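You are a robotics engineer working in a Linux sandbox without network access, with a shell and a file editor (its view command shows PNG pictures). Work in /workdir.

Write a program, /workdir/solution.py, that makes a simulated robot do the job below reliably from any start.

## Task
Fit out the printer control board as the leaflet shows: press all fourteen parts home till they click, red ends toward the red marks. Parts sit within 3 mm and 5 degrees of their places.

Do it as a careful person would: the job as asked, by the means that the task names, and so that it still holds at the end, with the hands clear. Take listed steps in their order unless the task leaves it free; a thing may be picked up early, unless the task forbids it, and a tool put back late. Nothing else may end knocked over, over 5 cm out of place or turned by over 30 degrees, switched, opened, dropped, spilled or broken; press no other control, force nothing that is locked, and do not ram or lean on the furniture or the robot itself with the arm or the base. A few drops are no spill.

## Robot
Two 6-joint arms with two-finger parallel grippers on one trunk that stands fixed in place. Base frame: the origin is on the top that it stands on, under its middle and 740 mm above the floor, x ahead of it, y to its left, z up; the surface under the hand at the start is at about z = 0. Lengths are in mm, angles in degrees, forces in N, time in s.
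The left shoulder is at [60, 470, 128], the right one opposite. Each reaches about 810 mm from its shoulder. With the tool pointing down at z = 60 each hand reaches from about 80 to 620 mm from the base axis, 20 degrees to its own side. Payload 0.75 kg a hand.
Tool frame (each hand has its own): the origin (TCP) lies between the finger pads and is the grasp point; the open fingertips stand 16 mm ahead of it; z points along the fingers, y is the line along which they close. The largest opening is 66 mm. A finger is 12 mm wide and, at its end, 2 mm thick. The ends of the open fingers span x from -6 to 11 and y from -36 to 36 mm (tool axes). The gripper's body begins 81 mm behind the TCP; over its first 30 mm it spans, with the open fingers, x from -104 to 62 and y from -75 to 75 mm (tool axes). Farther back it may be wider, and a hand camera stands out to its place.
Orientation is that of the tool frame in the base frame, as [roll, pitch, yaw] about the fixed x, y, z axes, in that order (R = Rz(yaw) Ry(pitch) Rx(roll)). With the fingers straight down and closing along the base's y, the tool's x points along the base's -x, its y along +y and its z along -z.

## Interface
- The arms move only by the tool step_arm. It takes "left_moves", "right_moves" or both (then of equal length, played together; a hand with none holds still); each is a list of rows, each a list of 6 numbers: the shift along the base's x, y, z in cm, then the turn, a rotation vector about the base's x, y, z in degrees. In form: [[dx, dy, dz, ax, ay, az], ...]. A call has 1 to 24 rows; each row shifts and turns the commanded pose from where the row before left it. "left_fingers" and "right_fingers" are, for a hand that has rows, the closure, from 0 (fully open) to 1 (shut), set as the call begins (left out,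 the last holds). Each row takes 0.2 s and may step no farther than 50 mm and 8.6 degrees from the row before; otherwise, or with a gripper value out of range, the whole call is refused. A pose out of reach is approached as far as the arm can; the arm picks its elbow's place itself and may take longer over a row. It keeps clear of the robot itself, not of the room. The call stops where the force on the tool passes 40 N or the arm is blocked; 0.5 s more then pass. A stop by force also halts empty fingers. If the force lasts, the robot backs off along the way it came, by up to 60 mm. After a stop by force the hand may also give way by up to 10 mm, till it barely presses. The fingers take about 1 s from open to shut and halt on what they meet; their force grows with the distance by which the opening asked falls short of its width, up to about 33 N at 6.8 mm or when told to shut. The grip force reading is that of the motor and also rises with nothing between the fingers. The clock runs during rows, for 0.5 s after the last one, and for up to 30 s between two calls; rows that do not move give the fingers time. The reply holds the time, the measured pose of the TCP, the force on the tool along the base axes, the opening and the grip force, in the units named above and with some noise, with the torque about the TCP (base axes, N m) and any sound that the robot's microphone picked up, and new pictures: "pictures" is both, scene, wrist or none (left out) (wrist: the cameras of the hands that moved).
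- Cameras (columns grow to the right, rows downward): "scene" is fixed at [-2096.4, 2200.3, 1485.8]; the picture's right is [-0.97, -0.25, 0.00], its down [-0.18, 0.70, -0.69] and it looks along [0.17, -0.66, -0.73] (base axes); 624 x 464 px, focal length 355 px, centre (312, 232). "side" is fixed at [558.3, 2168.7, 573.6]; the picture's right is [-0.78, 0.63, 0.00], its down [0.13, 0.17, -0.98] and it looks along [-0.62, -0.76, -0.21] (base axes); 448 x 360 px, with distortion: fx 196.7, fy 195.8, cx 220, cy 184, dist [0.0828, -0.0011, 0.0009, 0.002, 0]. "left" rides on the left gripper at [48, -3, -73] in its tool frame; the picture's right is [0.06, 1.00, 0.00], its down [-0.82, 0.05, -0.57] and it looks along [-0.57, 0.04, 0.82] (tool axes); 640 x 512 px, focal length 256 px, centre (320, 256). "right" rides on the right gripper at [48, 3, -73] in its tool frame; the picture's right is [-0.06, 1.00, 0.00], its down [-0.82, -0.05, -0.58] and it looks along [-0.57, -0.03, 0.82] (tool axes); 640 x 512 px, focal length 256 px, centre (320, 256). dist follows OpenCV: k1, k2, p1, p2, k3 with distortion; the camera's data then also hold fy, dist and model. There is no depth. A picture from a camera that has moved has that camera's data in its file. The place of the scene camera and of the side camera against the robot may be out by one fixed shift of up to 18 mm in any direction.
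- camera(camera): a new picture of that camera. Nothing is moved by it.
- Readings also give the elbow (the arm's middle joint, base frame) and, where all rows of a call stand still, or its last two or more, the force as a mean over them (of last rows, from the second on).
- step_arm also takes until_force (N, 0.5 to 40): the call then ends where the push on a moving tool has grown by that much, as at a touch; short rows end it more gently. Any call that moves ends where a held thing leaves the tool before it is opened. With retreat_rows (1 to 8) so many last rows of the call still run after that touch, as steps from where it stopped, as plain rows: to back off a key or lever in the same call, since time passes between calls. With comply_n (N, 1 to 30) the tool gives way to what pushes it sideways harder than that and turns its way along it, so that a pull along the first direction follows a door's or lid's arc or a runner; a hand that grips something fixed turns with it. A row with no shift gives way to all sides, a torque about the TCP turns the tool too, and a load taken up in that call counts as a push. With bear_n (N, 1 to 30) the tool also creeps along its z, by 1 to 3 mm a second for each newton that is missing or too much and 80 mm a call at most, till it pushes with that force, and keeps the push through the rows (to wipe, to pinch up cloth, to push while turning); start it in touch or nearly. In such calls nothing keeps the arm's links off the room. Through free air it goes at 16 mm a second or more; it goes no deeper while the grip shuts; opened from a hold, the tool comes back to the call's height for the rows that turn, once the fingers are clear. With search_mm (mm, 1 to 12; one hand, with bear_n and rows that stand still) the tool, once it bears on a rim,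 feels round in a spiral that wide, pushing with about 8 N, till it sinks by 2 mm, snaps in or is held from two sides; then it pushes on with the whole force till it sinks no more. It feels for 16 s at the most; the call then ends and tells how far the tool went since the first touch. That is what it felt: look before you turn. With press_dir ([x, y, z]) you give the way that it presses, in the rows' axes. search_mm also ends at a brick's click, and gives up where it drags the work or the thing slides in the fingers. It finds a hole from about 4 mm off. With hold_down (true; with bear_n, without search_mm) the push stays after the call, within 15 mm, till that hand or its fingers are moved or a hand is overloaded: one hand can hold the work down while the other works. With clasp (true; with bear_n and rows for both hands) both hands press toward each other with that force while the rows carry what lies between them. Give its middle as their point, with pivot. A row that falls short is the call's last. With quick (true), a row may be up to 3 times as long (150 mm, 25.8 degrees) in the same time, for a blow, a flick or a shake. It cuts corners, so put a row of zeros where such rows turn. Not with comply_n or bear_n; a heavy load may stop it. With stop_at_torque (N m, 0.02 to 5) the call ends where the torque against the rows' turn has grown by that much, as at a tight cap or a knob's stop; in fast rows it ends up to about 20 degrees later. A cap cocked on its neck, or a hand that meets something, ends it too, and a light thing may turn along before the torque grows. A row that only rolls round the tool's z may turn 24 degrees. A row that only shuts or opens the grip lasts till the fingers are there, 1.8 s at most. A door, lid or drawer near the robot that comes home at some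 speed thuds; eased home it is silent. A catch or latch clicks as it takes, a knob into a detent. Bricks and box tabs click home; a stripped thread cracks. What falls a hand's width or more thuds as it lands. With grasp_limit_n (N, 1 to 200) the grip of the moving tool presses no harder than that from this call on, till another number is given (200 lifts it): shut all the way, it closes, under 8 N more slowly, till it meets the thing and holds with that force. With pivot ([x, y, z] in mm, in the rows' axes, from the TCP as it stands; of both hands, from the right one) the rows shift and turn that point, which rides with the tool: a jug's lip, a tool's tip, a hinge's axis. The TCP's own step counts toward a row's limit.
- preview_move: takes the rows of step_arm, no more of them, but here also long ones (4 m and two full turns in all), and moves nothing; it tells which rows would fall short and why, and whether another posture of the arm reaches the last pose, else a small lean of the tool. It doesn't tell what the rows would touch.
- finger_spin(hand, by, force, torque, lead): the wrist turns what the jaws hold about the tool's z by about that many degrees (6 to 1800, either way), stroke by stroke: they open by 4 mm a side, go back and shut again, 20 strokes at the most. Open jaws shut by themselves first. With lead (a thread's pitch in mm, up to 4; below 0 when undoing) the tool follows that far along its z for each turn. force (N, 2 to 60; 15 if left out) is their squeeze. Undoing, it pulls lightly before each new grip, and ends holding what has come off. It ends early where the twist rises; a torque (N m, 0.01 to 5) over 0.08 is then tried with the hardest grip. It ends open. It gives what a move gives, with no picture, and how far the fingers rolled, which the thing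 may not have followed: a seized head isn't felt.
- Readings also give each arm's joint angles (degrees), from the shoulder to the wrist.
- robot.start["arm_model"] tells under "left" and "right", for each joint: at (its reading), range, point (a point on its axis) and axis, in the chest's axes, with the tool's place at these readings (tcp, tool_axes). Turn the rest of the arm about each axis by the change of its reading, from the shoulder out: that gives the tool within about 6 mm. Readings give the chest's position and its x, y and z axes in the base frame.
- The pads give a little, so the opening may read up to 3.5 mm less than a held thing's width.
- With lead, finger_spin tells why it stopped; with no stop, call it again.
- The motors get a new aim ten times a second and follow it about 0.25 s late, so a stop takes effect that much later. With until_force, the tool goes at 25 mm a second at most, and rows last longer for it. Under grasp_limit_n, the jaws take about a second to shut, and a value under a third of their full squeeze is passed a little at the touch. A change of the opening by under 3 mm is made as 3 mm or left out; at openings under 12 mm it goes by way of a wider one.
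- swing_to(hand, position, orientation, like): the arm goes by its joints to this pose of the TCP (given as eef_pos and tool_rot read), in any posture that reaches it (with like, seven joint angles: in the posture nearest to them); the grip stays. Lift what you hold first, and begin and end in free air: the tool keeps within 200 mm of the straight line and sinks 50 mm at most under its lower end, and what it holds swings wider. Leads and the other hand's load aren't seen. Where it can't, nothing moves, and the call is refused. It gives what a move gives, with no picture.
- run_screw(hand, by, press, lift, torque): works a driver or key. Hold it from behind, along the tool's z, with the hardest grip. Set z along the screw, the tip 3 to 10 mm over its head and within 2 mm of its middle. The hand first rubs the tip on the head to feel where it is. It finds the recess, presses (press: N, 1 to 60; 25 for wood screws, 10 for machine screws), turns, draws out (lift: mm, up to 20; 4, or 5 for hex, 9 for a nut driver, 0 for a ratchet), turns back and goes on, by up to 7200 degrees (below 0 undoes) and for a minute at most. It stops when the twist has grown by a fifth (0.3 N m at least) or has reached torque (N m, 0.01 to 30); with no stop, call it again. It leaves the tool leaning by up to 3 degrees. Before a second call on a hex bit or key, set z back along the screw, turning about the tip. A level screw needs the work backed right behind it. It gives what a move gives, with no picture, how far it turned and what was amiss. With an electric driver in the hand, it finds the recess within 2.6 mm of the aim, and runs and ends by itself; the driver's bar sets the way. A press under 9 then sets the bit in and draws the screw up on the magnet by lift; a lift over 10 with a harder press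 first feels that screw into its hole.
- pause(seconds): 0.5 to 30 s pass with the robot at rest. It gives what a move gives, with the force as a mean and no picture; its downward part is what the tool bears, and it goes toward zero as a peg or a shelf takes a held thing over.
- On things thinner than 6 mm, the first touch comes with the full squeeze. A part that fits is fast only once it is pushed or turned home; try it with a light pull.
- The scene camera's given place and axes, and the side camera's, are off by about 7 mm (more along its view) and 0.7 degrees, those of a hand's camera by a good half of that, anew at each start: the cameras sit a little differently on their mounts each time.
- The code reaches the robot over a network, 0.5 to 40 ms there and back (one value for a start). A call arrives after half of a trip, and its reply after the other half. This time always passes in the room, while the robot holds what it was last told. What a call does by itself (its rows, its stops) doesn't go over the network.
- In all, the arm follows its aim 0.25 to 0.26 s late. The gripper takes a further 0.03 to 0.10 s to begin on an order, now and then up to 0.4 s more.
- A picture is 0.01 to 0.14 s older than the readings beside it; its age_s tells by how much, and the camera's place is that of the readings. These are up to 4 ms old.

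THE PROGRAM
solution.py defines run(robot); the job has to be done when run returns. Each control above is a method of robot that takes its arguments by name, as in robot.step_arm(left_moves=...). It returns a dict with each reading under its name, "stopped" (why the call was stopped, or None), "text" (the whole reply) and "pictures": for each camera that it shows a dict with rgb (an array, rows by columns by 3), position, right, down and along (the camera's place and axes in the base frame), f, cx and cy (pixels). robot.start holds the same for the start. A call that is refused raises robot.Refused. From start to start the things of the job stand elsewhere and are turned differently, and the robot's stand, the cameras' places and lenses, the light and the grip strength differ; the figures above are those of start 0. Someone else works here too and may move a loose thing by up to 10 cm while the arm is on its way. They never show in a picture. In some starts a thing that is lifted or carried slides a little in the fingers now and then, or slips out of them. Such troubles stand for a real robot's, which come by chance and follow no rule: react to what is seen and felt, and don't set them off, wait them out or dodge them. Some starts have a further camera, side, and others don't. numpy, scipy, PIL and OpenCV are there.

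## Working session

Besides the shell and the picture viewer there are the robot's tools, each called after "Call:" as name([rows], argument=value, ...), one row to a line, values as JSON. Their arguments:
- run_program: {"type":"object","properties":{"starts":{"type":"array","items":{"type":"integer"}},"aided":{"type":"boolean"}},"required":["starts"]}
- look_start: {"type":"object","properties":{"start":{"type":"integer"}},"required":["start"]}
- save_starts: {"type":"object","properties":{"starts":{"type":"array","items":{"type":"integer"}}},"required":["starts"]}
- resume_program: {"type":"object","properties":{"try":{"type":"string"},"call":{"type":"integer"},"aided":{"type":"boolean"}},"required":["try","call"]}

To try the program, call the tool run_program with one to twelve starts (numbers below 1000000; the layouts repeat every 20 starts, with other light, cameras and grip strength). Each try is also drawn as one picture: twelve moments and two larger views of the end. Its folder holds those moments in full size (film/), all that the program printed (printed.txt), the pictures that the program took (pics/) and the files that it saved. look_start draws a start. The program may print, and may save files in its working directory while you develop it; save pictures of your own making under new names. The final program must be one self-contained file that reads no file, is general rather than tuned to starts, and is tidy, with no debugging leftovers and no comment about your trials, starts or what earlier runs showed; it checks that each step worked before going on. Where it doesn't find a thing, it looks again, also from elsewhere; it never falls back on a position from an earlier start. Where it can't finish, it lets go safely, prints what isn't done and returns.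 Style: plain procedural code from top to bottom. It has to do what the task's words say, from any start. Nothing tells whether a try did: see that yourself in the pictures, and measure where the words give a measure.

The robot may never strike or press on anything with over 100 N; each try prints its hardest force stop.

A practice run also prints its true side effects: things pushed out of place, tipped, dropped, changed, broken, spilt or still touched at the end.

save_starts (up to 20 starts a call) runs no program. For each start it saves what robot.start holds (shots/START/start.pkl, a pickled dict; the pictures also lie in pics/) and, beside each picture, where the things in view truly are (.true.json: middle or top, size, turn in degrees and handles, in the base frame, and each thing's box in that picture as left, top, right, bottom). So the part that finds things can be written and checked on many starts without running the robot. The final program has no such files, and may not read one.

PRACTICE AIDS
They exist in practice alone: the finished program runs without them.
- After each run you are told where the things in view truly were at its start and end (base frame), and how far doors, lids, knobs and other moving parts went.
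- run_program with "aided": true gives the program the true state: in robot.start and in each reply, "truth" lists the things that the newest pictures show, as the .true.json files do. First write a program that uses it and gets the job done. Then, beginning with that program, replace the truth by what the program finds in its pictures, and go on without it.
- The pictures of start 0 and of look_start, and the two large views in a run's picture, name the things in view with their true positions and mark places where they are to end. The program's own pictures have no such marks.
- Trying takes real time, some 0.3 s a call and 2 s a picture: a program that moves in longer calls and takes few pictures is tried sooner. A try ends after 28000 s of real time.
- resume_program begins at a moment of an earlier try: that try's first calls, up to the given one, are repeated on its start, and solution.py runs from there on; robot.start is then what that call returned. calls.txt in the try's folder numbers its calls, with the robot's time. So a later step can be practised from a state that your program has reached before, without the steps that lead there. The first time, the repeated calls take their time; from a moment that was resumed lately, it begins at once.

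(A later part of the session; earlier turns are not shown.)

Call:
run_program(starts=[210,211,212,213,214,215,216,217,218,219])

```text
start 210: the program ran to its end; ended at 1107 s after 345 calls; force stops 0; side effects: none; picture: runs/033_start210/film.png
truly, at the start (base frame, mm): stepper driver middle [296.0, 223.0, 14.0], turned -79.0 degrees; stepper driver middle [462.0, 174.0, 14.0], turned -78.0 degrees; stepper driver middle [417.0, 293.0, 14.0], turned 90.0 degrees; stepper driver middle [435.0, 22.0, 14.0], turned 10.0 degrees; plug-in relay middle [259.0, 284.0, 17.0], turned 172.0 degrees; yellow fuse middle [248.0, -202.0, 4.0], turned -123.0 degrees; plug-in relay middle [432.0, -24.0, 17.0], turned -67.0 degrees; terminal block middle [397.0, -257.0, 12.0], turned -25.0 degrees; display module middle [378.0, 197.0, 10.0], turned -179.0 degrees; scrap tray middle [350.0, 383.0, 13.0], turned -90.0 degrees; leaflet middle [605.0, 51.0, 133.0], turned -89.0 degrees; worn gear middle [405.0, 538.0, 9.0], turned -90.0 degrees; leaflet middle [619.0, 568.0, 133.0], turned -90.0 degrees
truly, at the end (base frame, mm): stepper driver middle [379.0, 85.0, 34.0], turned -90.0 degrees; stepper driver middle [379.0, 8.0, 34.0], turned -90.0 degrees; stepper driver middle [379.0, 123.0, 34.0], turned -90.0 degrees; stepper driver middle [379.0, 46.0, 34.0], turned -90.0 degrees; red fuse middle [341.0, 128.0, 31.0], turned 90.0 degrees; plug-in relay middle [303.0, 90.0, 37.0], turned -90.0 degrees; yellow fuse middle [307.0, 127.0, 31.0], turned -92.0 degrees; plug-in relay middle [335.0, 90.0, 37.0], turned -90.0 degrees; terminal block middle [347.0, -36.0, 33.0], turned -90.0 degrees; terminal block middle [309.0, -36.0, 33.0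], turned 90.0 degrees; terminal block middle [385.0, -37.0, 33.0], turned -91.0 degrees; processor module middle [343.0, 22.0, 29.0], turned -89.0 degrees; display module middle [303.0, 40.0, 29.0], turned -90.0 degrees; menu knob middle [303.0, -4.0, 37.0], turned 71.0 degrees; leaflet middle [605.0, 51.0, 133.0], turned -89.0 degrees; scrap tray middle [350.0, 383.0, 13.0], turned -90.0 degrees
All fourteen parts clicked home and show in their sockets.

start 211: the program ran to its end; ended at 1134 s after 364 calls; force stops 0; side effects: none; picture: runs/033_start211/film.png
truly, at the start (base frame, mm): stepper driver middle [435.0, -64.0, 14.0], turned 142.0 degrees; stepper driver middle [444.0, 358.0, 14.0], turned -51.0 degrees; stepper driver middle [170.0, -83.0, 12.0], turned -178.0 degrees; stepper driver middle [481.0, 173.0, 14.0], turned -56.0 degrees; red fuse middle [482.0, 122.0, 5.0], turned -53.0 degrees; plug-in relay middle [140.0, 120.0, 15.0], turned 149.0 degrees; yellow fuse middle [215.0, 237.0, 5.0], turned -19.0 degrees; plug-in relay middle [244.0, -12.0, 17.0], turned -175.0 degrees; terminal block middle [438.0, -238.0, 12.0], turned -13.0 degrees; terminal block middle [328.0, -81.0, 14.0], turned 65.0 degrees; terminal block middle [404.0, 215.0, 14.0], turned 65.0 degrees; processor module middle [335.0, 224.0, 9.0], turned -16.0 degrees; display module middle [140.0, -151.0, 8.0], turned 174.0 degrees; menu knob middle [464.0, 13.0, 10.0], turned -37.0 degrees; scrap tray middle [350.0, 383.0, 13.0], turned -90.0 degrees; leaflet middle [619.0, 48.0, 133.0], turned -90.0 degrees
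truly, at the end (base frame, mm): stepper driver middle [379.0, 9.0, 34.0], turned -90.0 degrees; stepper driver middle [379.0, 85.0, 34.0], turned -89.0 degrees; stepper driver middle [379.0, 47.0, 34.0], turned -90.0 degrees; stepper driver middle [379.0, 123.0, 34.0], turned -90.0 degrees; red fuse middle [341.0, 128.0, 31.0], turned -93.0 degrees; plug-in relay middle [335.0, 90.0, 37.0], turned -90.0 degrees; yellow fuse middle [307.0, 127.0, 31.0], turned -90.0 degrees; plug-in relay middle [303.0, 90.0, 37.0], turned -90.0 degrees; terminal block middle [347.0, -36.0, 33.0], turned -90.0 degrees; terminal block middle [385.0, -36.0, 33.0], turned 90.0 degrees; terminal block middle [309.0, -36.0, 33.0], turned 90.0 degrees; processor module middle [343.0, 21.0, 28.0], turned -90.0 degrees; display module middle [303.0, 40.0, 29.0], turned -90.0 degrees; menu knob middle [303.0, -4.0, 37.0], turned -34.0 degrees; leaflet middle [619.0, 48.0, 133.0], turned -90.0 degrees; scrap tray middle [350.0, 383.0, 13.0], turned -90.0 degrees
All fourteen parts clicked home and show in their sockets.

start 212: the program ran to its end; ended at 6316 s after 1922 calls; force stops 0; side effects: none; picture: runs/033_start212/film.png
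truly, at the start (base frame, mm): stepper driver middle [354.0, -75.0, 14.0], turned 90.0 degrees; stepper driver middle [301.0, 192.0, 14.0], turned 7.0 degrees; stepper driver middle [259.0, 297.0, 14.0], turned 61.0 degrees; stepper driver middle [461.0, 179.0, 14.0], turned 117.0 degrees; red fuse middle [306.0, -237.0, 3.0], turned 96.0 degrees; plug-in relay middle [256.0, -68.0, 17.0], turned -156.0 degrees; plug-in relay middle [378.0, 185.0, 17.0], turned -96.0 degrees; terminal block middle [213.0, -215.0, 12.0], turned 14.0 degrees; leaflet middle [605.0, 10.0, 133.0], turned -91.0 degrees; scrap tray middle [350.0, 383.0, 13.0], turned -90.0 degrees
truly, at the end (base frame, mm): stepper driver middle [379.0, 9.0, 34.0], turned -90.0 degrees; stepper driver middle [379.0, 47.0, 34.0], turned -90.0 degrees; stepper driver middle [379.0, 85.0, 34.0], turned -90.0 degrees; stepper driver middle [379.0, 123.0, 34.0], turned -90.0 degrees; red fuse middle [341.0, 127.0, 31.0], turned -91.0 degrees; plug-in relay middle [335.0, 90.0, 37.0], turned -90.0 degrees; yellow fuse middle [307.0, 127.0, 31.0], turned -89.0 degrees; terminal block middle [347.0, -36.0, 33.0], turned -90.0 degrees; terminal block middle [385.0, -36.0, 33.0], turned -90.0 degrees; terminal block middle [309.0, -36.0, 33.0], turned 90.0 degrees; processor module middle [343.0, 22.0, 28.0], turned -90.0 degrees; display module middle [303.0, 40.0, 29.0], turned -90.0 degrees; menu knob middle [303.0, -4.0, 37.0], turned -69.0 degrees; leaflet middle [605.0, 10.0, 133.0], turned -91.0 degrees; scrap tray middle [350.0, 383.0, 13.0], turned -90.0 degrees
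Not fitted: relay

start 213: the program ran to its end; ended at 1131 s after 369 calls; force stops 0; side effects: none; picture: runs/033_start213/film.png
truly, at the start (base frame, mm): stepper driver middle [199.0, -80.0, 14.0], turned 49.0 degrees; stepper driver middle [433.0, -87.0, 14.0], turned -128.0 degrees; stepper driver middle [205.0, 22.0, 14.0], turned -35.0 degrees; stepper driver middle [459.0, 169.0, 14.0], turned -19.0 degrees; red fuse middle [231.0, -251.0, 5.0], turned -35.0 degrees; plug-in relay middle [338.0, -286.0, 13.0], turned -146.0 degrees; yellow fuse middle [483.0, -135.0, 5.0], turned -152.0 degrees; plug-in relay middle [476.0, 80.0, 17.0], turned 92.0 degrees; terminal block middle [169.0, -216.0, 12.0], turned 176.0 degrees; terminal block middle [336.0, -419.0, 7.0], turned 155.0 degrees; processor module middle [449.0, -15.0, 9.0], turned 26.0 degrees; display module middle [374.0, -11.0, 10.0], turned 172.0 degrees; menu knob middle [250.0, 18.0, 10.0], turned 25.0 degrees; scrap tray middle [350.0, 183.0, 13.0], turned -90.0 degrees; worn gear middle [405.0, 338.0, 9.0], turned -90.0 degrees; leaflet middle [620.0, -155.0, 133.0], turned -91.0 degrees
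truly, at the end (base frame, mm): stepper driver middle [379.0, -115.0, 34.0], turned -90.0 degrees; stepper driver middle [379.0, -191.0, 34.0], turned -90.0 degrees; stepper driver middle [379.0, -77.0, 34.0], turned -90.0 degrees; stepper driver middle [379.0, -153.0, 34.0], turned -90.0 degrees; red fuse middle [341.0, -72.0, 31.0], turned 90.0 degrees; plug-in relay middle [303.0, -111.0, 37.0], turned 90.0 degrees; yellow fuse middle [307.0, -73.0, 31.0], turned 90.0 degrees; plug-in relay middle [335.0, -110.0, 37.0], turned 90.0 degrees; terminal block middle [347.0, -236.0, 33.0], turned 90.0 degrees; terminal block middle [309.0, -236.0, 33.0], turned 90.0 degrees; terminal block middle [385.0, -236.0, 33.0], turned -92.0 degrees; processor module middle [343.0, -178.0, 28.0], turned -90.0 degrees; display module middle [303.0, -160.0, 29.0], turned -90.0 degrees; menu knob middle [303.0, -204.0, 37.0], turned 23.0 degrees; cooling fan middle [380.0, 488.0, 7.0], turned -90.0 degrees; leaflet middle [620.0, -155.0, 133.0], turned -91.0 degrees
All fourteen parts clicked home and show in their sockets.

start 214: the program ran to its end; ended at 1155 s after 371 calls; force stops 2, the hardest at 40 N; side effects: none; picture: runs/033_start214/film.png
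truly, at the start (base frame, mm): stepper driver middle [431.0, -134.0, 14.0], turned 9.0 degrees; stepper driver middle [330.0, 130.0, 14.0], turned -68.0 degrees; stepper driver middle [381.0, -177.0, 14.0], turned 80.0 degrees; stepper driver middle [168.0, -94.0, 12.0], turned 112.0 degrees; red fuse middle [134.0, 54.0, 3.0], turned -113.0 degrees; plug-in relay middle [227.0, -130.0, 17.0], turned -6.0 degrees; yellow fuse middle [469.0, -15.0, 5.0], turned -132.0 degrees; plug-in relay middle [405.0, 93.0, 17.0], turned 142.0 degrees; terminal block middle [413.0, -285.0, 14.0], turned -38.0 degrees; terminal block middle [210.0, -92.0, 14.0], turned -97.0 degrees; terminal block middle [258.0, -219.0, 12.0], turned 86.0 degrees; processor module middle [100.0, -142.0, 7.0], turned -104.0 degrees; display module middle [330.0, 80.0, 10.0], turned -8.0 degrees; menu knob middle [247.0, 87.0, 10.0], turned -149.0 degrees; scrap tray middle [350.0, 283.0, 13.0], turned -90.0 degrees; leaflet middle [622.0, 26.0, 133.0], turned -90.0 degrees
truly, at the end (base frame, mm): stepper driver middle [379.0, 22.0, 34.0], turned -90.0 degrees; stepper driver middle [379.0, -16.0, 34.0], turned -90.0 degrees; stepper driver middle [379.0, -53.0, 34.0], turned -90.0 degrees; stepper driver middle [379.0, -92.0, 34.0], turned -90.0 degrees; red fuse middle [341.0, 27.0, 31.0], turned 90.0 degrees; plug-in relay middle [335.0, -11.0, 37.0], turned 90.0 degrees; yellow fuse middle [307.0, 28.0, 31.0], turned 91.0 degrees; plug-in relay middle [303.0, -10.0, 37.0], turned -90.0 degrees; terminal block middle [347.0, -136.0, 33.0], turned -91.0 degrees; terminal block middle [385.0, -136.0, 33.0], turned -90.0 degrees; terminal block middle [309.0, -136.0, 34.0], turned -90.0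 degrees; processor module middle [343.0, -78.0, 28.0], turned -90.0 degrees; display module middle [303.0, -60.0, 30.0], turned -90.0 degrees; menu knob middle [303.0, -104.0, 37.0], turned -153.0 degrees; leaflet middle [622.0, 26.0, 133.0], turned -90.0 degrees; scrap tray middle [350.0, 283.0, 13.0], turned -90.0 degrees
All fourteen parts clicked home and show in their sockets.

start 215: the program ran to its end; ended at 1088 s after 333 calls; force stops 0; side effects: none; picture: runs/033_start215/film.png
truly, at the start (base frame, mm): stepper driver middle [378.0, 158.0, 14.0], turned -79.0 degrees; stepper driver middle [218.0, 133.0, 14.0], turned 33.0 degrees; stepper driver middle [322.0, 165.0, 14.0], turned 67.0 degrees; stepper driver middle [257.0, 135.0, 14.0], turned -179.0 degrees; red fuse middle [210.0, -29.0, 5.0], turned -3.0 degrees; plug-in relay middle [442.0, 252.0, 17.0], turned -57.0 degrees; yellow fuse middle [181.0, 40.0, 3.0], turned -99.0 degrees; plug-in relay middle [248.0, -62.0, 17.0], turned -60.0 degrees; terminal block middle [164.0, -294.0, 12.0], turned -3.0 degrees; terminal block middle [130.0, -64.0, 12.0], turned -14.0 degrees; terminal block middle [231.0, 30.0, 14.0], turned 58.0 degrees; processor module middle [442.0, -60.0, 9.0], turned -173.0 degrees; display module middle [164.0, 219.0, 8.0], turned -70.0 degrees; menu knob middle [98.0, 48.0, 8.0], turned -98.0 degrees; scrap tray middle [350.0, 283.0, 13.0], turned -90.0 degrees; new gear middle [215.0, 352.0, 9.0], turned -90.0 degrees
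truly, at the end (base frame, mm): stepper driver middle [379.0, -92.0, 34.0], turned -90.0 degrees; stepper driver middle [379.0, 23.0, 34.0], turned -90.0 degrees; stepper driver middle [379.0, -54.0, 34.0], turned -90.0 degrees; stepper driver middle [379.0, -15.0, 34.0], turned -90.0 degrees; red fuse middle [341.0, 28.0, 31.0], turned 91.0 degrees; plug-in relay middle [303.0, -10.0, 37.0], turned -90.0 degrees; yellow fuse middle [307.0, 27.0, 31.0], turned 89.0 degrees; plug-in relay middle [335.0, -11.0, 37.0], turned -90.0 degrees; terminal block middle [385.0, -137.0, 33.0], turned -90.0 degrees; terminal block middle [309.0, -137.0, 33.0], turned -90.0 degrees; terminal block middle [347.0, -137.0, 33.0], turned -90.0 degrees; processor module middle [343.0, -78.0, 28.0], turned -90.0 degrees; display module middle [303.0, -61.0, 30.0], turned -90.0 degrees; menu knob middle [303.0, -105.0, 37.0], turned -89.0 degrees; scrap tray middle [350.0, 283.0, 13.0], turned -90.0 degrees; leaflet middle [619.0, -52.0, 133.0], turned -90.0 degrees
All fourteen parts clicked home and show in their sockets.

start 216: the program ran to its end; ended at 1132 s after 355 calls; force stops 0; side effects: none; picture: runs/033_start216/film.png
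truly, at the start (base frame, mm): stepper driver middle [504.0, 180.0, 12.0], turned -40.0 degrees; stepper driver middle [319.0, 78.0, 14.0], turned -78.0 degrees; stepper driver middle [251.0, 24.0, 14.0], turned 96.0 degrees; plug-in relay middle [424.0, 181.0, 17.0], turned 159.0 degrees; yellow fuse middle [281.0, -180.0, 5.0], turned -5.0 degrees; plug-in relay middle [390.0, 94.0, 17.0], turned 156.0 degrees; terminal block middle [465.0, 45.0, 14.0], turned 169.0 degrees; display module middle [442.0, -161.0, 10.0], turned 18.0 degrees; menu knob middle [286.0, 136.0, 10.0], turned 127.0 degrees; scrap tray middle [350.0, 283.0, 13.0], turned -90.0 degrees; leaflet middle [611.0, -130.0, 133.0], turned -90.0 degrees; worn gear middle [405.0, 438.0, 9.0], turned -90.0 degrees
truly, at the end (base frame, mm): stepper driver middle [379.0, 23.0, 34.0], turned -90.0 degrees; stepper driver middle [379.0, -92.0, 34.0], turned -90.0 degrees; stepper driver middle [379.0, -16.0, 34.0], turned -90.0 degrees; stepper driver middle [379.0, -54.0, 34.0], turned -90.0 degrees; red fuse middle [341.0, 28.0, 31.0], turned 90.0 degrees; plug-in relay middle [303.0, -11.0, 37.0], turned -90.0 degrees; yellow fuse middle [307.0, 28.0, 31.0], turned 90.0 degrees; plug-in relay middle [335.0, -10.0, 37.0], turned -90.0 degrees; terminal block middle [385.0, -136.0, 33.0], turned -90.0 degrees; terminal block middle [309.0, -136.0, 33.0], turned 90.0 degrees; terminal block middle [347.0, -137.0, 33.0], turned -91.0 degrees; processor module middle [343.0, -78.0, 28.0], turned -90.0 degrees; display module middle [303.0, -61.0, 29.0], turned -90.0 degrees; menu knob middle [303.0, -105.0, 37.0], turned 134.0 degrees; new gear middle [215.0, 352.0, 9.0], turned -90.0 degrees;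 scrap tray middle [350.0, 283.0, 13.0], turned -90.0 degrees
All fourteen parts clicked home and show in their sockets.

start 217: the program ran to its end; ended at 1195 s after 363 calls; force stops 0; side effects: none; picture: runs/033_start217/film.png
truly, at the start (base frame, mm): stepper driver middle [241.0, 70.0, 14.0], turned 120.0 degrees; stepper driver middle [312.0, 161.0, 14.0], turned -97.0 degrees; stepper driver middle [473.0, 72.0, 14.0], turned -113.0 degrees; stepper driver middle [453.0, -109.0, 14.0], turned -72.0 degrees; plug-in relay middle [163.0, -12.0, 11.0], turned 153.0 degrees; yellow fuse middle [449.0, -62.0, 5.0], turned -148.0 degrees; plug-in relay middle [174.0, 115.0, 15.0], turned -71.0 degrees; terminal block middle [389.0, -139.0, 9.0], turned 42.0 degrees; terminal block middle [230.0, -119.0, 14.0], turned -141.0 degrees; terminal block middle [322.0, -253.0, 12.0], turned -114.0 degrees; menu knob middle [248.0, 144.0, 10.0], turned -132.0 degrees; scrap tray middle [350.0, 333.0, 13.0], turned -90.0 degrees; leaflet middle [608.0, -3.0, 133.0], turned -91.0 degrees; worn gear middle [405.0, 487.0, 9.0], turned -90.0 degrees
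truly, at the end (base frame, mm): stepper driver middle [379.0, -3.0, 34.0], turned -90.0 degrees; stepper driver middle [379.0, 35.0, 34.0], turned -90.0 degrees; stepper driver middle [379.0, 73.0, 34.0], turned -90.0 degrees; stepper driver middle [379.0, -41.0, 34.0], turned -90.0 degrees; red fuse middle [341.0, 77.0, 31.0], turned 90.0 degrees; plug-in relay middle [335.0, 40.0, 37.0], turned 90.0 degrees; yellow fuse middle [307.0, 78.0, 31.0], turned -91.0 degrees; plug-in relay middle [303.0, 40.0, 37.0], turned 90.0 degrees; terminal block middle [385.0, -87.0, 33.0], turned 90.0 degrees; terminal block middle [347.0, -87.0, 33.0], turned 90.0 degrees; terminal block middle [309.0, -87.0, 33.0], turned -90.0 degrees; processor module middle [343.0, -29.0, 29.0], turned -90.0 degrees; display module middle [303.0, -11.0, 29.0], turned -90.0 degrees; menu knob middle [303.0, -55.0, 37.0], turned -140.0 degrees; leaflet middle [608.0, -3.0, 133.0], turned -91.0 degrees; scrap tray middle [350.0, 333.0, 13.0], turned -90.0 degrees
All fourteen parts clicked home and show in their sockets.

start 218: the program ran to its end; ended at 1183 s after 352 calls; force stops 1, the hardest at 40 N; side effects: none; picture: runs/033_start218/film.png
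truly, at the start (base frame, mm): stepper driver middle [298.0, 220.0, 14.0], turned 107.0 degrees; stepper driver middle [381.0, 201.0, 14.0], turned 66.0 degrees; stepper driver middle [383.0, 35.0, 14.0], turned -6.0 degrees; yellow fuse middle [422.0, -51.0, 5.0], turned -159.0 degrees; plug-in relay middle [403.0, 108.0, 17.0], turned -32.0 degrees; scrap tray middle [300.0, 333.0, 13.0], turned -90.0 degrees; leaflet middle [569.0, -2.0, 133.0], turned -90.0 degrees; worn gear middle [355.0, 487.0, 9.0], turned -90.0 degrees
truly, at the end (base frame, mm): stepper driver middle [329.0, -3.0, 34.0], turned -90.0 degrees; stepper driver middle [329.0, 73.0, 34.0], turned -90.0 degrees; stepper driver middle [329.0, -42.0, 34.0], turned -90.0 degrees; stepper driver middle [329.0, 34.0, 34.0], turned -90.0 degrees; red fuse middle [291.0, 77.0, 31.0], turned -90.0 degrees; plug-in relay middle [285.0, 40.0, 37.0], turned 90.0 degrees; yellow fuse middle [257.0, 77.0, 31.0], turned -89.0 degrees; plug-in relay middle [253.0, 40.0, 37.0], turned 90.0 degrees; terminal block middle [335.0, -86.0, 33.0], turned -91.0 degrees; terminal block middle [259.0, -86.0, 33.0], turned -90.0 degrees; terminal block middle [297.0, -87.0, 33.0], turned 90.0 degrees; processor module middle [293.0, -28.0, 28.0], turned -90.0 degrees; display module middle [253.0, -10.0, 29.0], turned -90.0 degrees; menu knob middle [253.0, -55.0, 37.0], turned 97.0 degrees; scrap tray middle [300.0, 333.0, 13.0], turned -90.0 degrees; cooling fan middle [330.0, 638.0, 7.0], turned -90.0 degrees
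All fourteen parts clicked home and show in their sockets.

start 219: the program ran to its end; ended at 1234 s after 384 calls; force stops 0; side effects: none; picture: runs/033_start219/film.png
truly, at the start (base frame, mm): stepper driver middle [269.0, -2.0, 14.0], turned 61.0 degrees; stepper driver middle [428.0, -25.0, 14.0], turned -89.0 degrees; stepper driver middle [370.0, 76.0, 14.0], turned -66.0 degrees; red fuse middle [480.0, -232.0, 5.0], turned 120.0 degrees; plug-in relay middle [363.0, -11.0, 10.0], turned 20.0 degrees; terminal block middle [455.0, -278.0, 14.0], turned 124.0 degrees; terminal block middle [378.0, 13.0, 14.0], turned 95.0 degrees; processor module middle [541.0, 103.0, 7.0], turned 112.0 degrees; display module middle [318.0, 67.0, 10.0], turned -96.0 degrees; menu knob middle [263.0, -404.0, 8.0], turned -61.0 degrees; scrap tray middle [350.0, 183.0, 13.0], turned -90.0 degrees; new gear middle [215.0, 252.0, 9.0], turned -90.0 degrees; leaflet middle [615.0, -182.0, 133.0], turned -88.0 degrees; worn gear middle [405.0, 338.0, 9.0], turned -90.0 degrees
truly, at the end (base frame, mm): stepper driver middle [379.0, -191.0, 34.0], turned -90.0 degrees; stepper driver middle [379.0, -154.0, 34.0], turned -90.0 degrees; stepper driver middle [379.0, -115.0, 34.0], turned -90.0 degrees; stepper driver middle [379.0, -78.0, 34.0], turned -90.0 degrees; red fuse middle [341.0, -73.0, 31.0], turned 89.0 degrees; plug-in relay middle [335.0, -110.0, 37.0], turned 90.0 degrees; yellow fuse middle [307.0, -73.0, 31.0], turned 91.0 degrees; plug-in relay middle [303.0, -111.0, 37.0], turned 90.0 degrees; terminal block middle [347.0, -237.0, 33.0], turned 90.0 degrees; terminal block middle [309.0, -237.0, 33.0], turned -90.0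 degrees; terminal block middle [385.0, -237.0, 33.0], turned 90.0 degrees; processor module middle [343.0, -178.0, 28.0], turned -90.0 degrees; display module middle [303.0, -160.0, 29.0], turned -89.0 degrees; menu knob middle [303.0, -205.0, 37.0], turned -3.0 degrees; cooling fan middle [380.0, 488.0, 7.0], turned -90.0 degrees; leaflet middle [615.0, -182.0, 133.0], turned -88.0 degrees
All fourteen parts clicked home and show in their sockets.
```

```bash
cd /workdir && ls runs/033_start212 runs/033_start212/film; ls runs/033_start212/pics | wc -l; cat runs/033_start212/printed.txt; head -c 1500 runs/033_start212/calls.txt; ls runs/033_start212/pics | sed -n '1,6p;$p'
```

```text
runs/033_start212:
calls.txt
film
film.png
pics
printed.txt
solution.py

runs/033_start212/film:
00_0s.png
01_96s.png
02_306s.png
03_592s.png
04_1023s.png
05_1600s.png
06_2188s.png
07_3335s.png
08_3894s.png
09_4548s.png
10_5589s.png
11_6316s.png
972
Not fitted: relay
1 4.2 s step_arm
2 7.1 s step_arm
3 9.1 s step_arm
4 12.0 s step_arm
5 18.7 s step_arm
6 21.1 s step_arm
7 26.1 s step_arm
8 32.6 s step_arm
9 35.1 s step_arm
10 41.7 s step_arm
11 42.8 s step_arm
12 48.1 s step_arm
13 54.5 s step_arm
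14 63.9 s step_arm
15 65.7 s step_arm
16 70.2 s step_arm
17 72.2 s step_arm
18 75.0 s step_arm
19 81.4 s step_arm
20 83.9 s step_arm
21 89.8 s step_arm
22 96.2 s step_arm
23 98.1 s step_arm
24 103.8 s step_arm
25 110.3 s step_arm
26 112.7 s step_arm
27 118.9 s step_arm
28 126.7 s step_arm
29 137.7 s step_arm
30 149.0 s step_arm
31 151.1 s step_arm
32 158.2 s step_arm
33 163.6 s step_arm
34 165.4 s step_arm
35 177.9 s step_arm
36 181.4 s step_arm
37 193.2 s step_arm
38 196.3 s step_arm
39 208.5 s step_arm
40 219.9 s step_arm
41 221.1 s step_arm
42 226.4 s step_arm
43 228.2 s step_arm
44 239.7 s step_arm
45 243.0 s step_arm
46 252.3 s step_arm
47 256.6 s step_arm
48 267.6 s step_arm
49 273.0 s step_arm
50 274.3 s step_arm
51 278.9 s step_arm
52 289.5 s step_arm
53 290.2 s step_arm
54 292.3 s step_arm
55 293.6 s step_arm
56 299.1 s step_arm
57 303.4 s step_arm
58 306.2 s step_arm
59 307.7 s step_arm
60 308.6 s step_arm
61 309.6 s step_arm
62 315.4 s step_arm
63 316.5 s step_arm
64 318.7 s step_arm
65 324.0 s step_arm
66 327.0 s step_arm
67 337.9 s step_arm
68 339.1 s step_arm
69 344.4 s step_arm
70 345.4 s step_arm
71 351.9 s step_arm
72 356.9 s step_arm
73 365.1 s step_arm
74 368.0 s step_arm
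75 369.8 s step_arm
76 370.8 s step_arm
77 372.4 s step000_left.json
000_left.png
000_right.json
000_right.png
000_scene.json
000_scene.png
988_left.png
```

View /workdir/runs/033_start212/film.png

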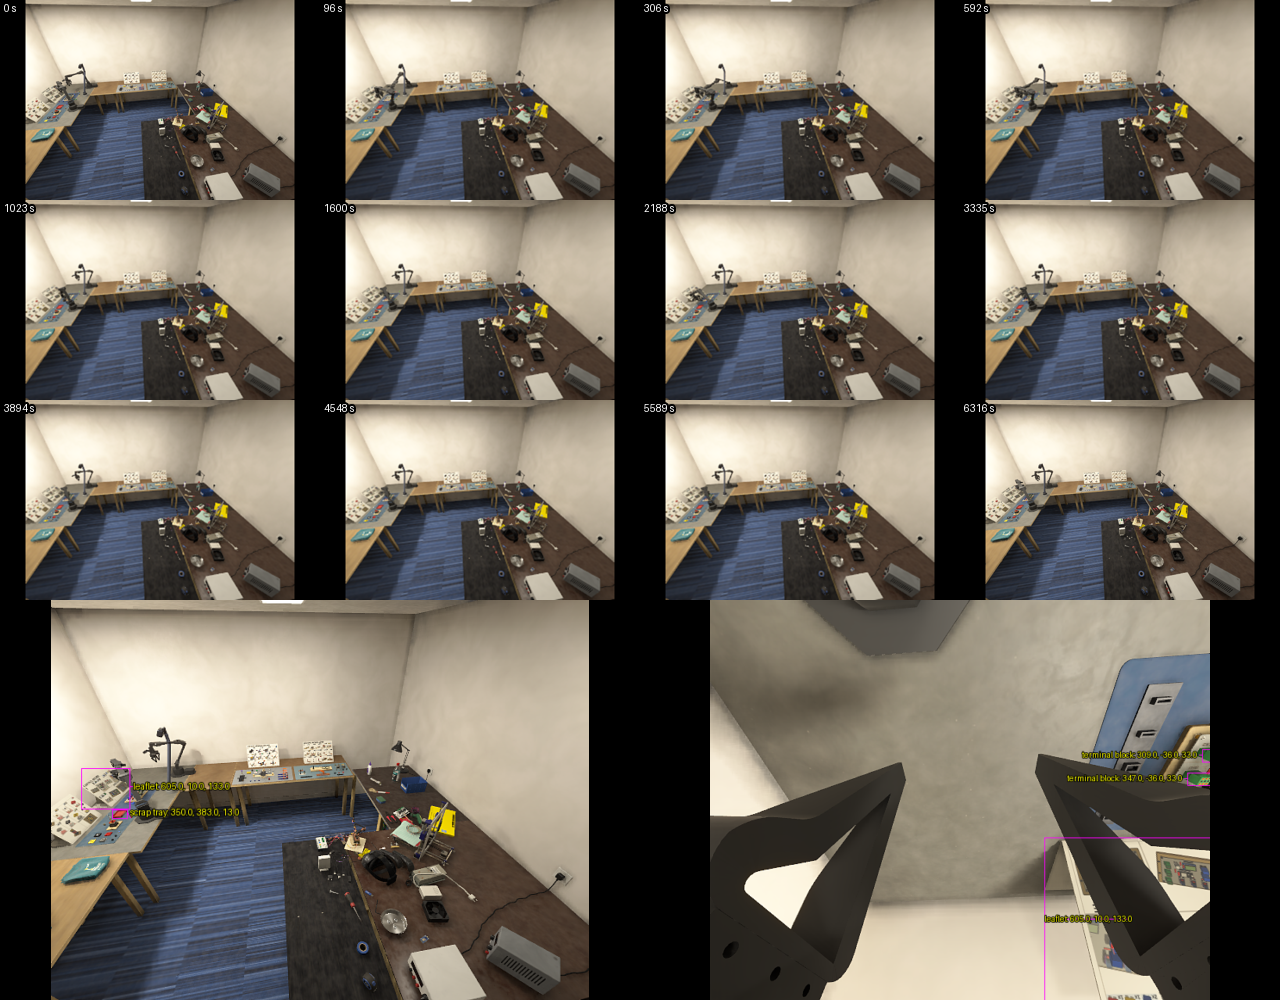

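```bash
cd /workdir && cat > /tmp/sheet.py <<'E'
import sys,glob,os,cv2,numpy as np,re
run=sys.argv[1]; a,b=int(sys.argv[2]),int(sys.argv[3]); step=int(sys.argv[4]) if len(sys.argv)>4 else 1
fs=sorted([f for f in glob.glob(f'runs/{run}/pics/*.png') if 'scene' not in f and 'side' not in f],key=lambda f:int(os.path.basename(f).split('_')[0]))
fs=[f for f in fs if a<=int(os.path.basename(f).split('_')[0])<=b][::step][:30]
ims=[]
for f in fs:
    im=cv2.resize(cv2.imread(f)[:400,70:570],(300,240),interpolation=cv2.INTER_AREA); cv2.putText(im,os.path.basename(f)[:-4],(3,232),0,0.55,(0,255,255),2); ims.append(im)
while len(ims)%6: ims.append(np.zeros_like(ims[0]))
cv2.imwrite('/tmp/a.png',np.vstack([np.hstack(ims[i:i+6]) for i in range(0,len(ims),6)]))
print(len(fs))
E
python3 /tmp/sheet.py 033_start212 180 330; sed -n '180p;240p;330p' runs/033_start212/calls.txt
```

```text
30
180 669.3 s step_arm
240 828.6 s step_arm
330 1132.0 s step_arm
```

View /tmp/a.png

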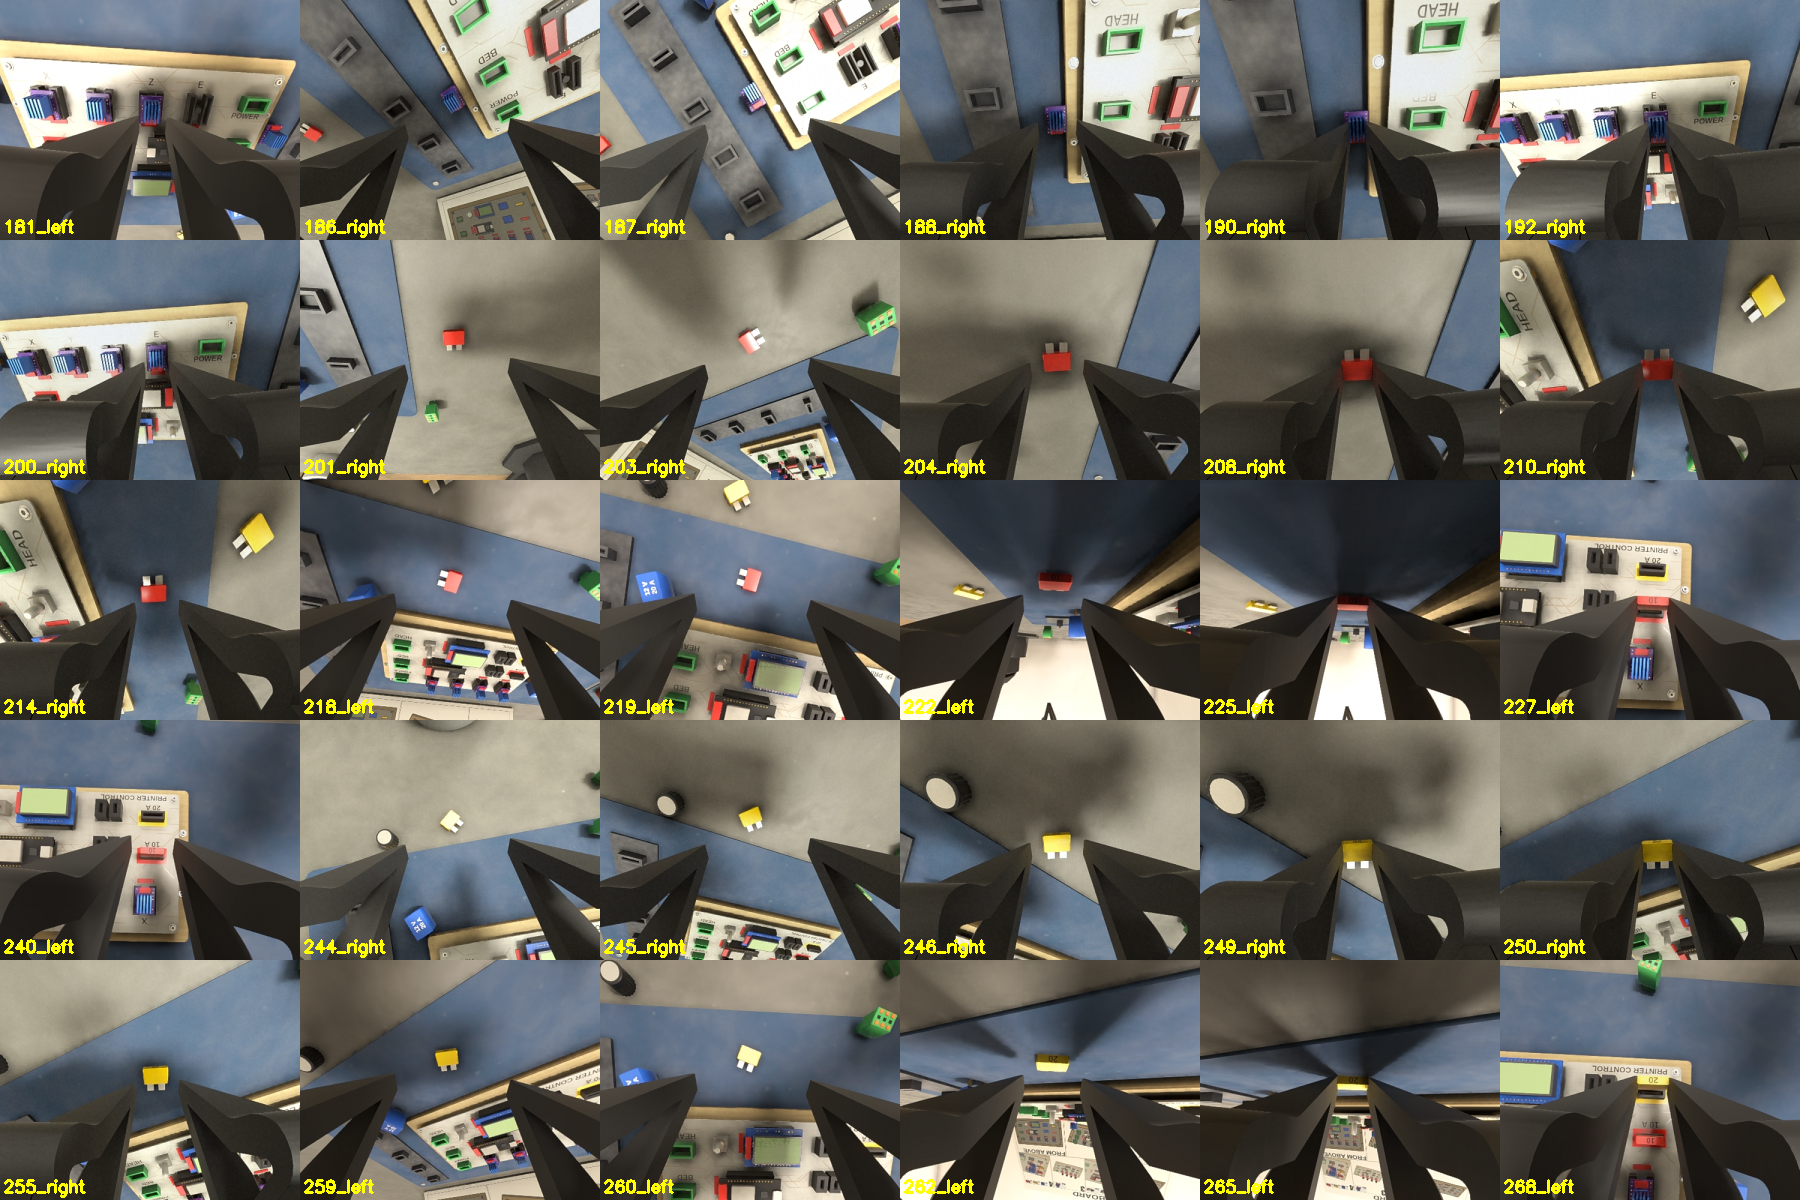

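```bash
cd /workdir && python3 /tmp/sheet.py 033_start212 270 420
```

```text
30
```

View /tmp/a.png

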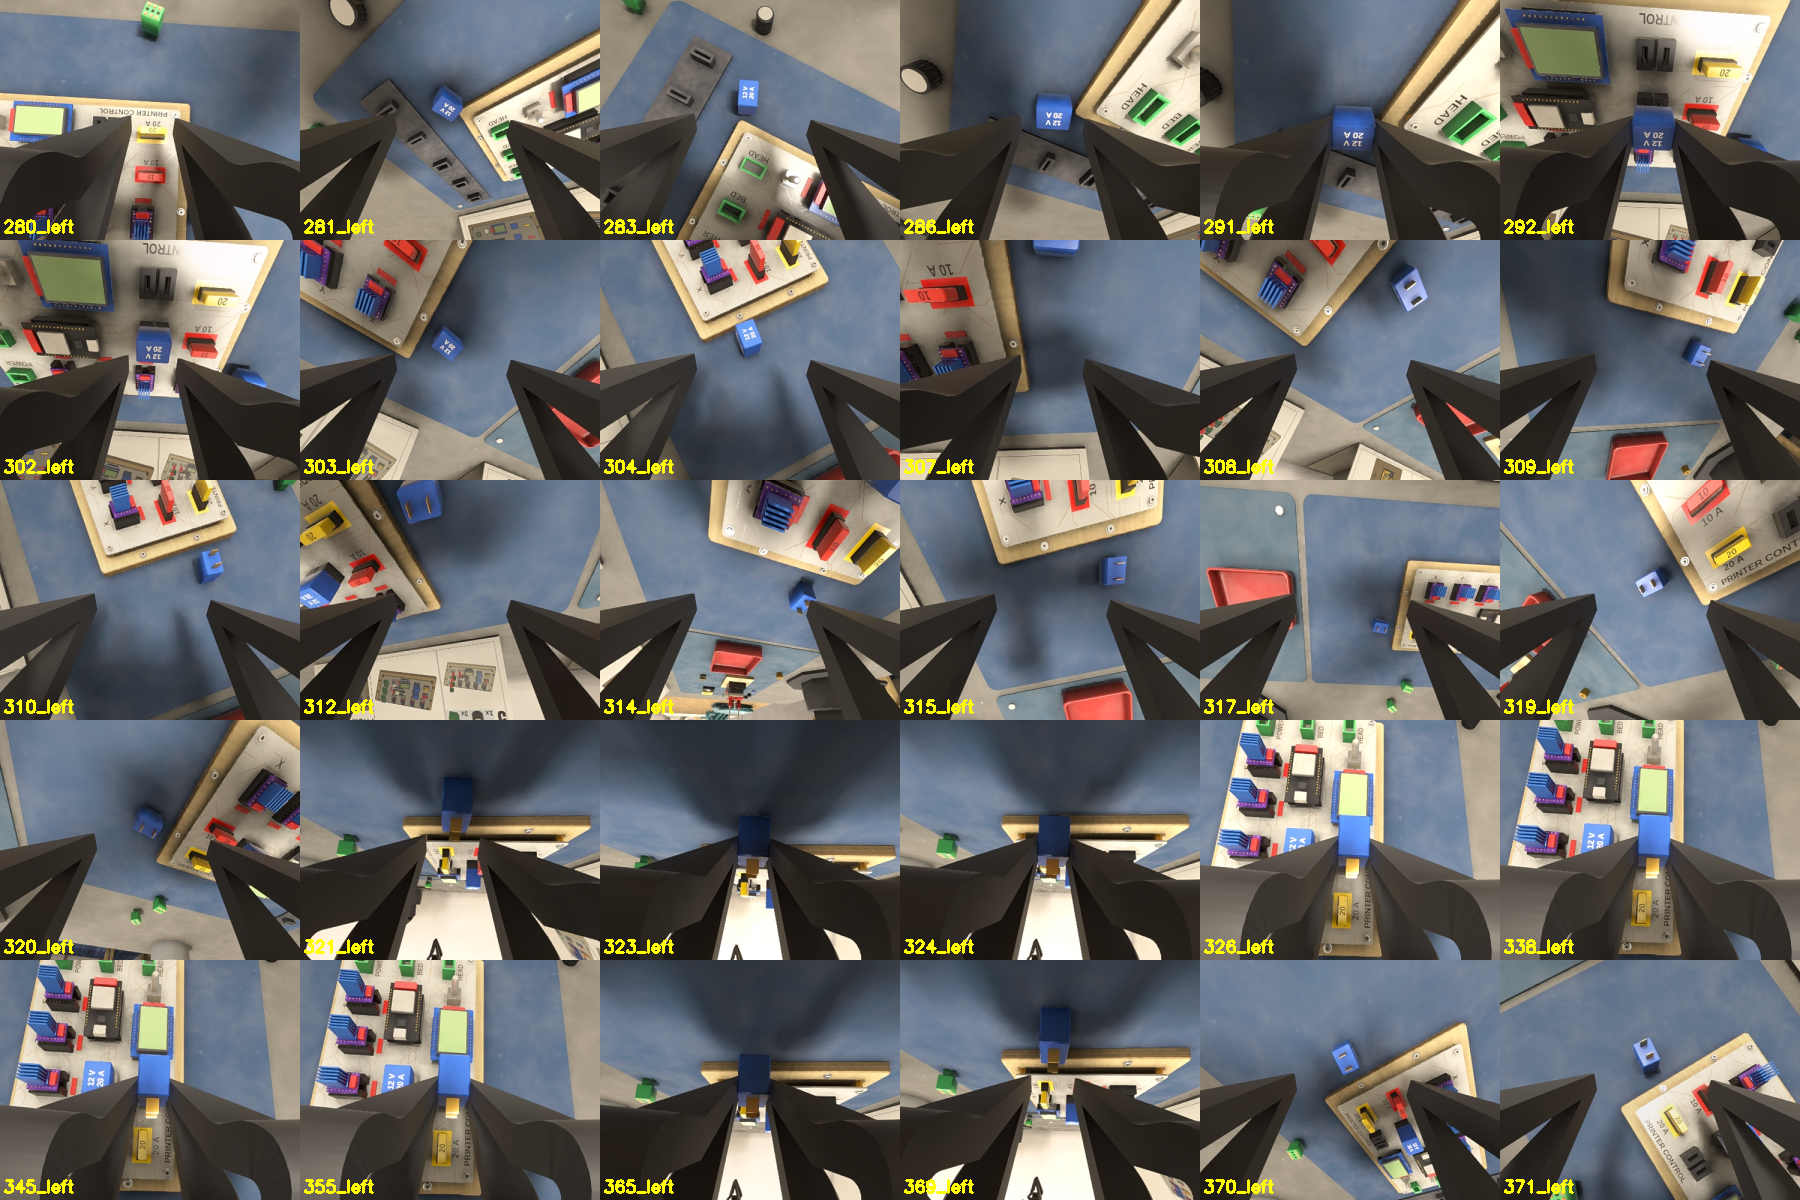

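```bash
cd /workdir && ls runs | wc -l; df -h . | tail -1; for f in runs/*/printed.txt; do if grep -qE 'LOSS|FAIL|Not fitted' $f; then echo "$f: $(grep -E 'LOSS|FAIL|Not fitted' $f | tr '\n' ' ' | cut -c1-230)"; fi; done | tail -40; echo; grep -lE 'gone' runs/*/printed.txt | wc -l; ls runs/*/log.pkl | wc -l; ls dev; cat /tmp/p.py; cat py
```

```text
138
/dev/vda        252G   15G   67G  19% /
runs/015_start20/printed.txt: |0 slid slid |1 |2 |3 slid noclick noclick h2 TOP noclick hNone LOSS gone nopick |4 nopick |5 FAIL |6 stage noclick noclick |7 h2 |8 stage slid slid slid unseen nopick unseen slid noclick noclick unseen noclick slid slid stage sli
runs/017_start43/printed.txt: Not fitted: yellow fuse |8 stage noclick noclick again back LOSS gone FAIL |9 stage |8 FAIL 
runs/021_start70/printed.txt: Not fitted: driver |0 noclick |2 gone |3 noclick |4 noclick |5 FAIL |8 unfit back |9 stage |5 FAIL 
runs/022_start66/printed.txt: |1 noclick |6 ROOM stage ROOM stage ROOM stage ROOM stage ROOM stage ROOM ROOM ROOM ROOM ROOM ROOM ROOM ROOM ROOM FAIL |7 ROOM stage ROOM ROOM ROOM ROOM ROOM ROOM ROOM ROOM ROOM ROOM ROOM ROOM ROOM FAIL |9 unfit unfit back unfit |
runs/025_start85/printed.txt: |1 !the held thing back LOSS |7 stage |11 stage slid3 
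runs/029_start128/printed.txt: |0 !the held thing back LOSS |6 gone straight |7 straight |9 straight 
runs/030_start161/printed.txt: Not fitted: yellow fuse |0 nopick gone |3 nopick |4 slid2 |6 stage |7 gone FAIL |8 unfit |11 stage |12 nopick |13 nopick |7 gone gone gone FAIL 
runs/033_start212/printed.txt: Not fitted: relay 

31
113
an8.py
an9.py
an9b.py
arm.py
ba.py
ba3.pkl
base.py
board_ba.py
board_ba2.py
board_ba3.py
boot.py
dv.py
exp10.py
exp5.py
exp6.py
exp7.py
fails
finger.pkl
finger_fit.py
inc
kin.py
layouts.py
lib.py
models.py
orth.py
part_fit.py
partviews.py
pfit.py
plays.py
s.py
stack
stiff.py
t1.py
t70.py
t_askew.py
t_band.py
t_bias.py
t_clear.py
t_cmd.py
t_cmd2.py
t_conv.py
t_drift.py
t_feat.py
t_feat2.py
t_find0.py
t_glare.py
t_gone.py
t_h1.py
t_h2.py
t_h3.py
t_h4.py
t_h5.py
t_h6.py
t_h7.py
t_h8.py
t_h9.py
t_kf.py
t_lab.py
t_leaf.py
t_leaf2.py
t_lr.py
t_lr2.py
t_margin.py
t_marks.py
t_mast.py
t_mat.py
t_moved.py
t_moves.py
t_plan.py
t_plan2.py
t_plan3.py
t_plan4.py
t_plan5.py
t_rack.py
t_rack2.py
t_seated.py
t_shows.py
t_sock.py
t_survey.py
t_tip.py
t_tip2.py
t_wash.py
t_wash2.py
t_yel.py
v.py
vis.py
x_calib.py
x_survey.py
z_log.py
zz_seated.py
import re
def sub(f,a,b,n=1):
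    p='/workdir/src/'+f; s=open(p).read(); assert s.count(a)>=1,(f,a); assert n!=1 or s.count(a)==1,(f,a,s.count(a)); open(p,'w').write(s.replace(a,b))
#!/bin/bash
export PYTHONPATH=/workdir/dev:$PYTHONPATH OMP_NUM_THREADS=1 OPENBLAS_NUM_THREADS=1
exec python3 "$@"
```

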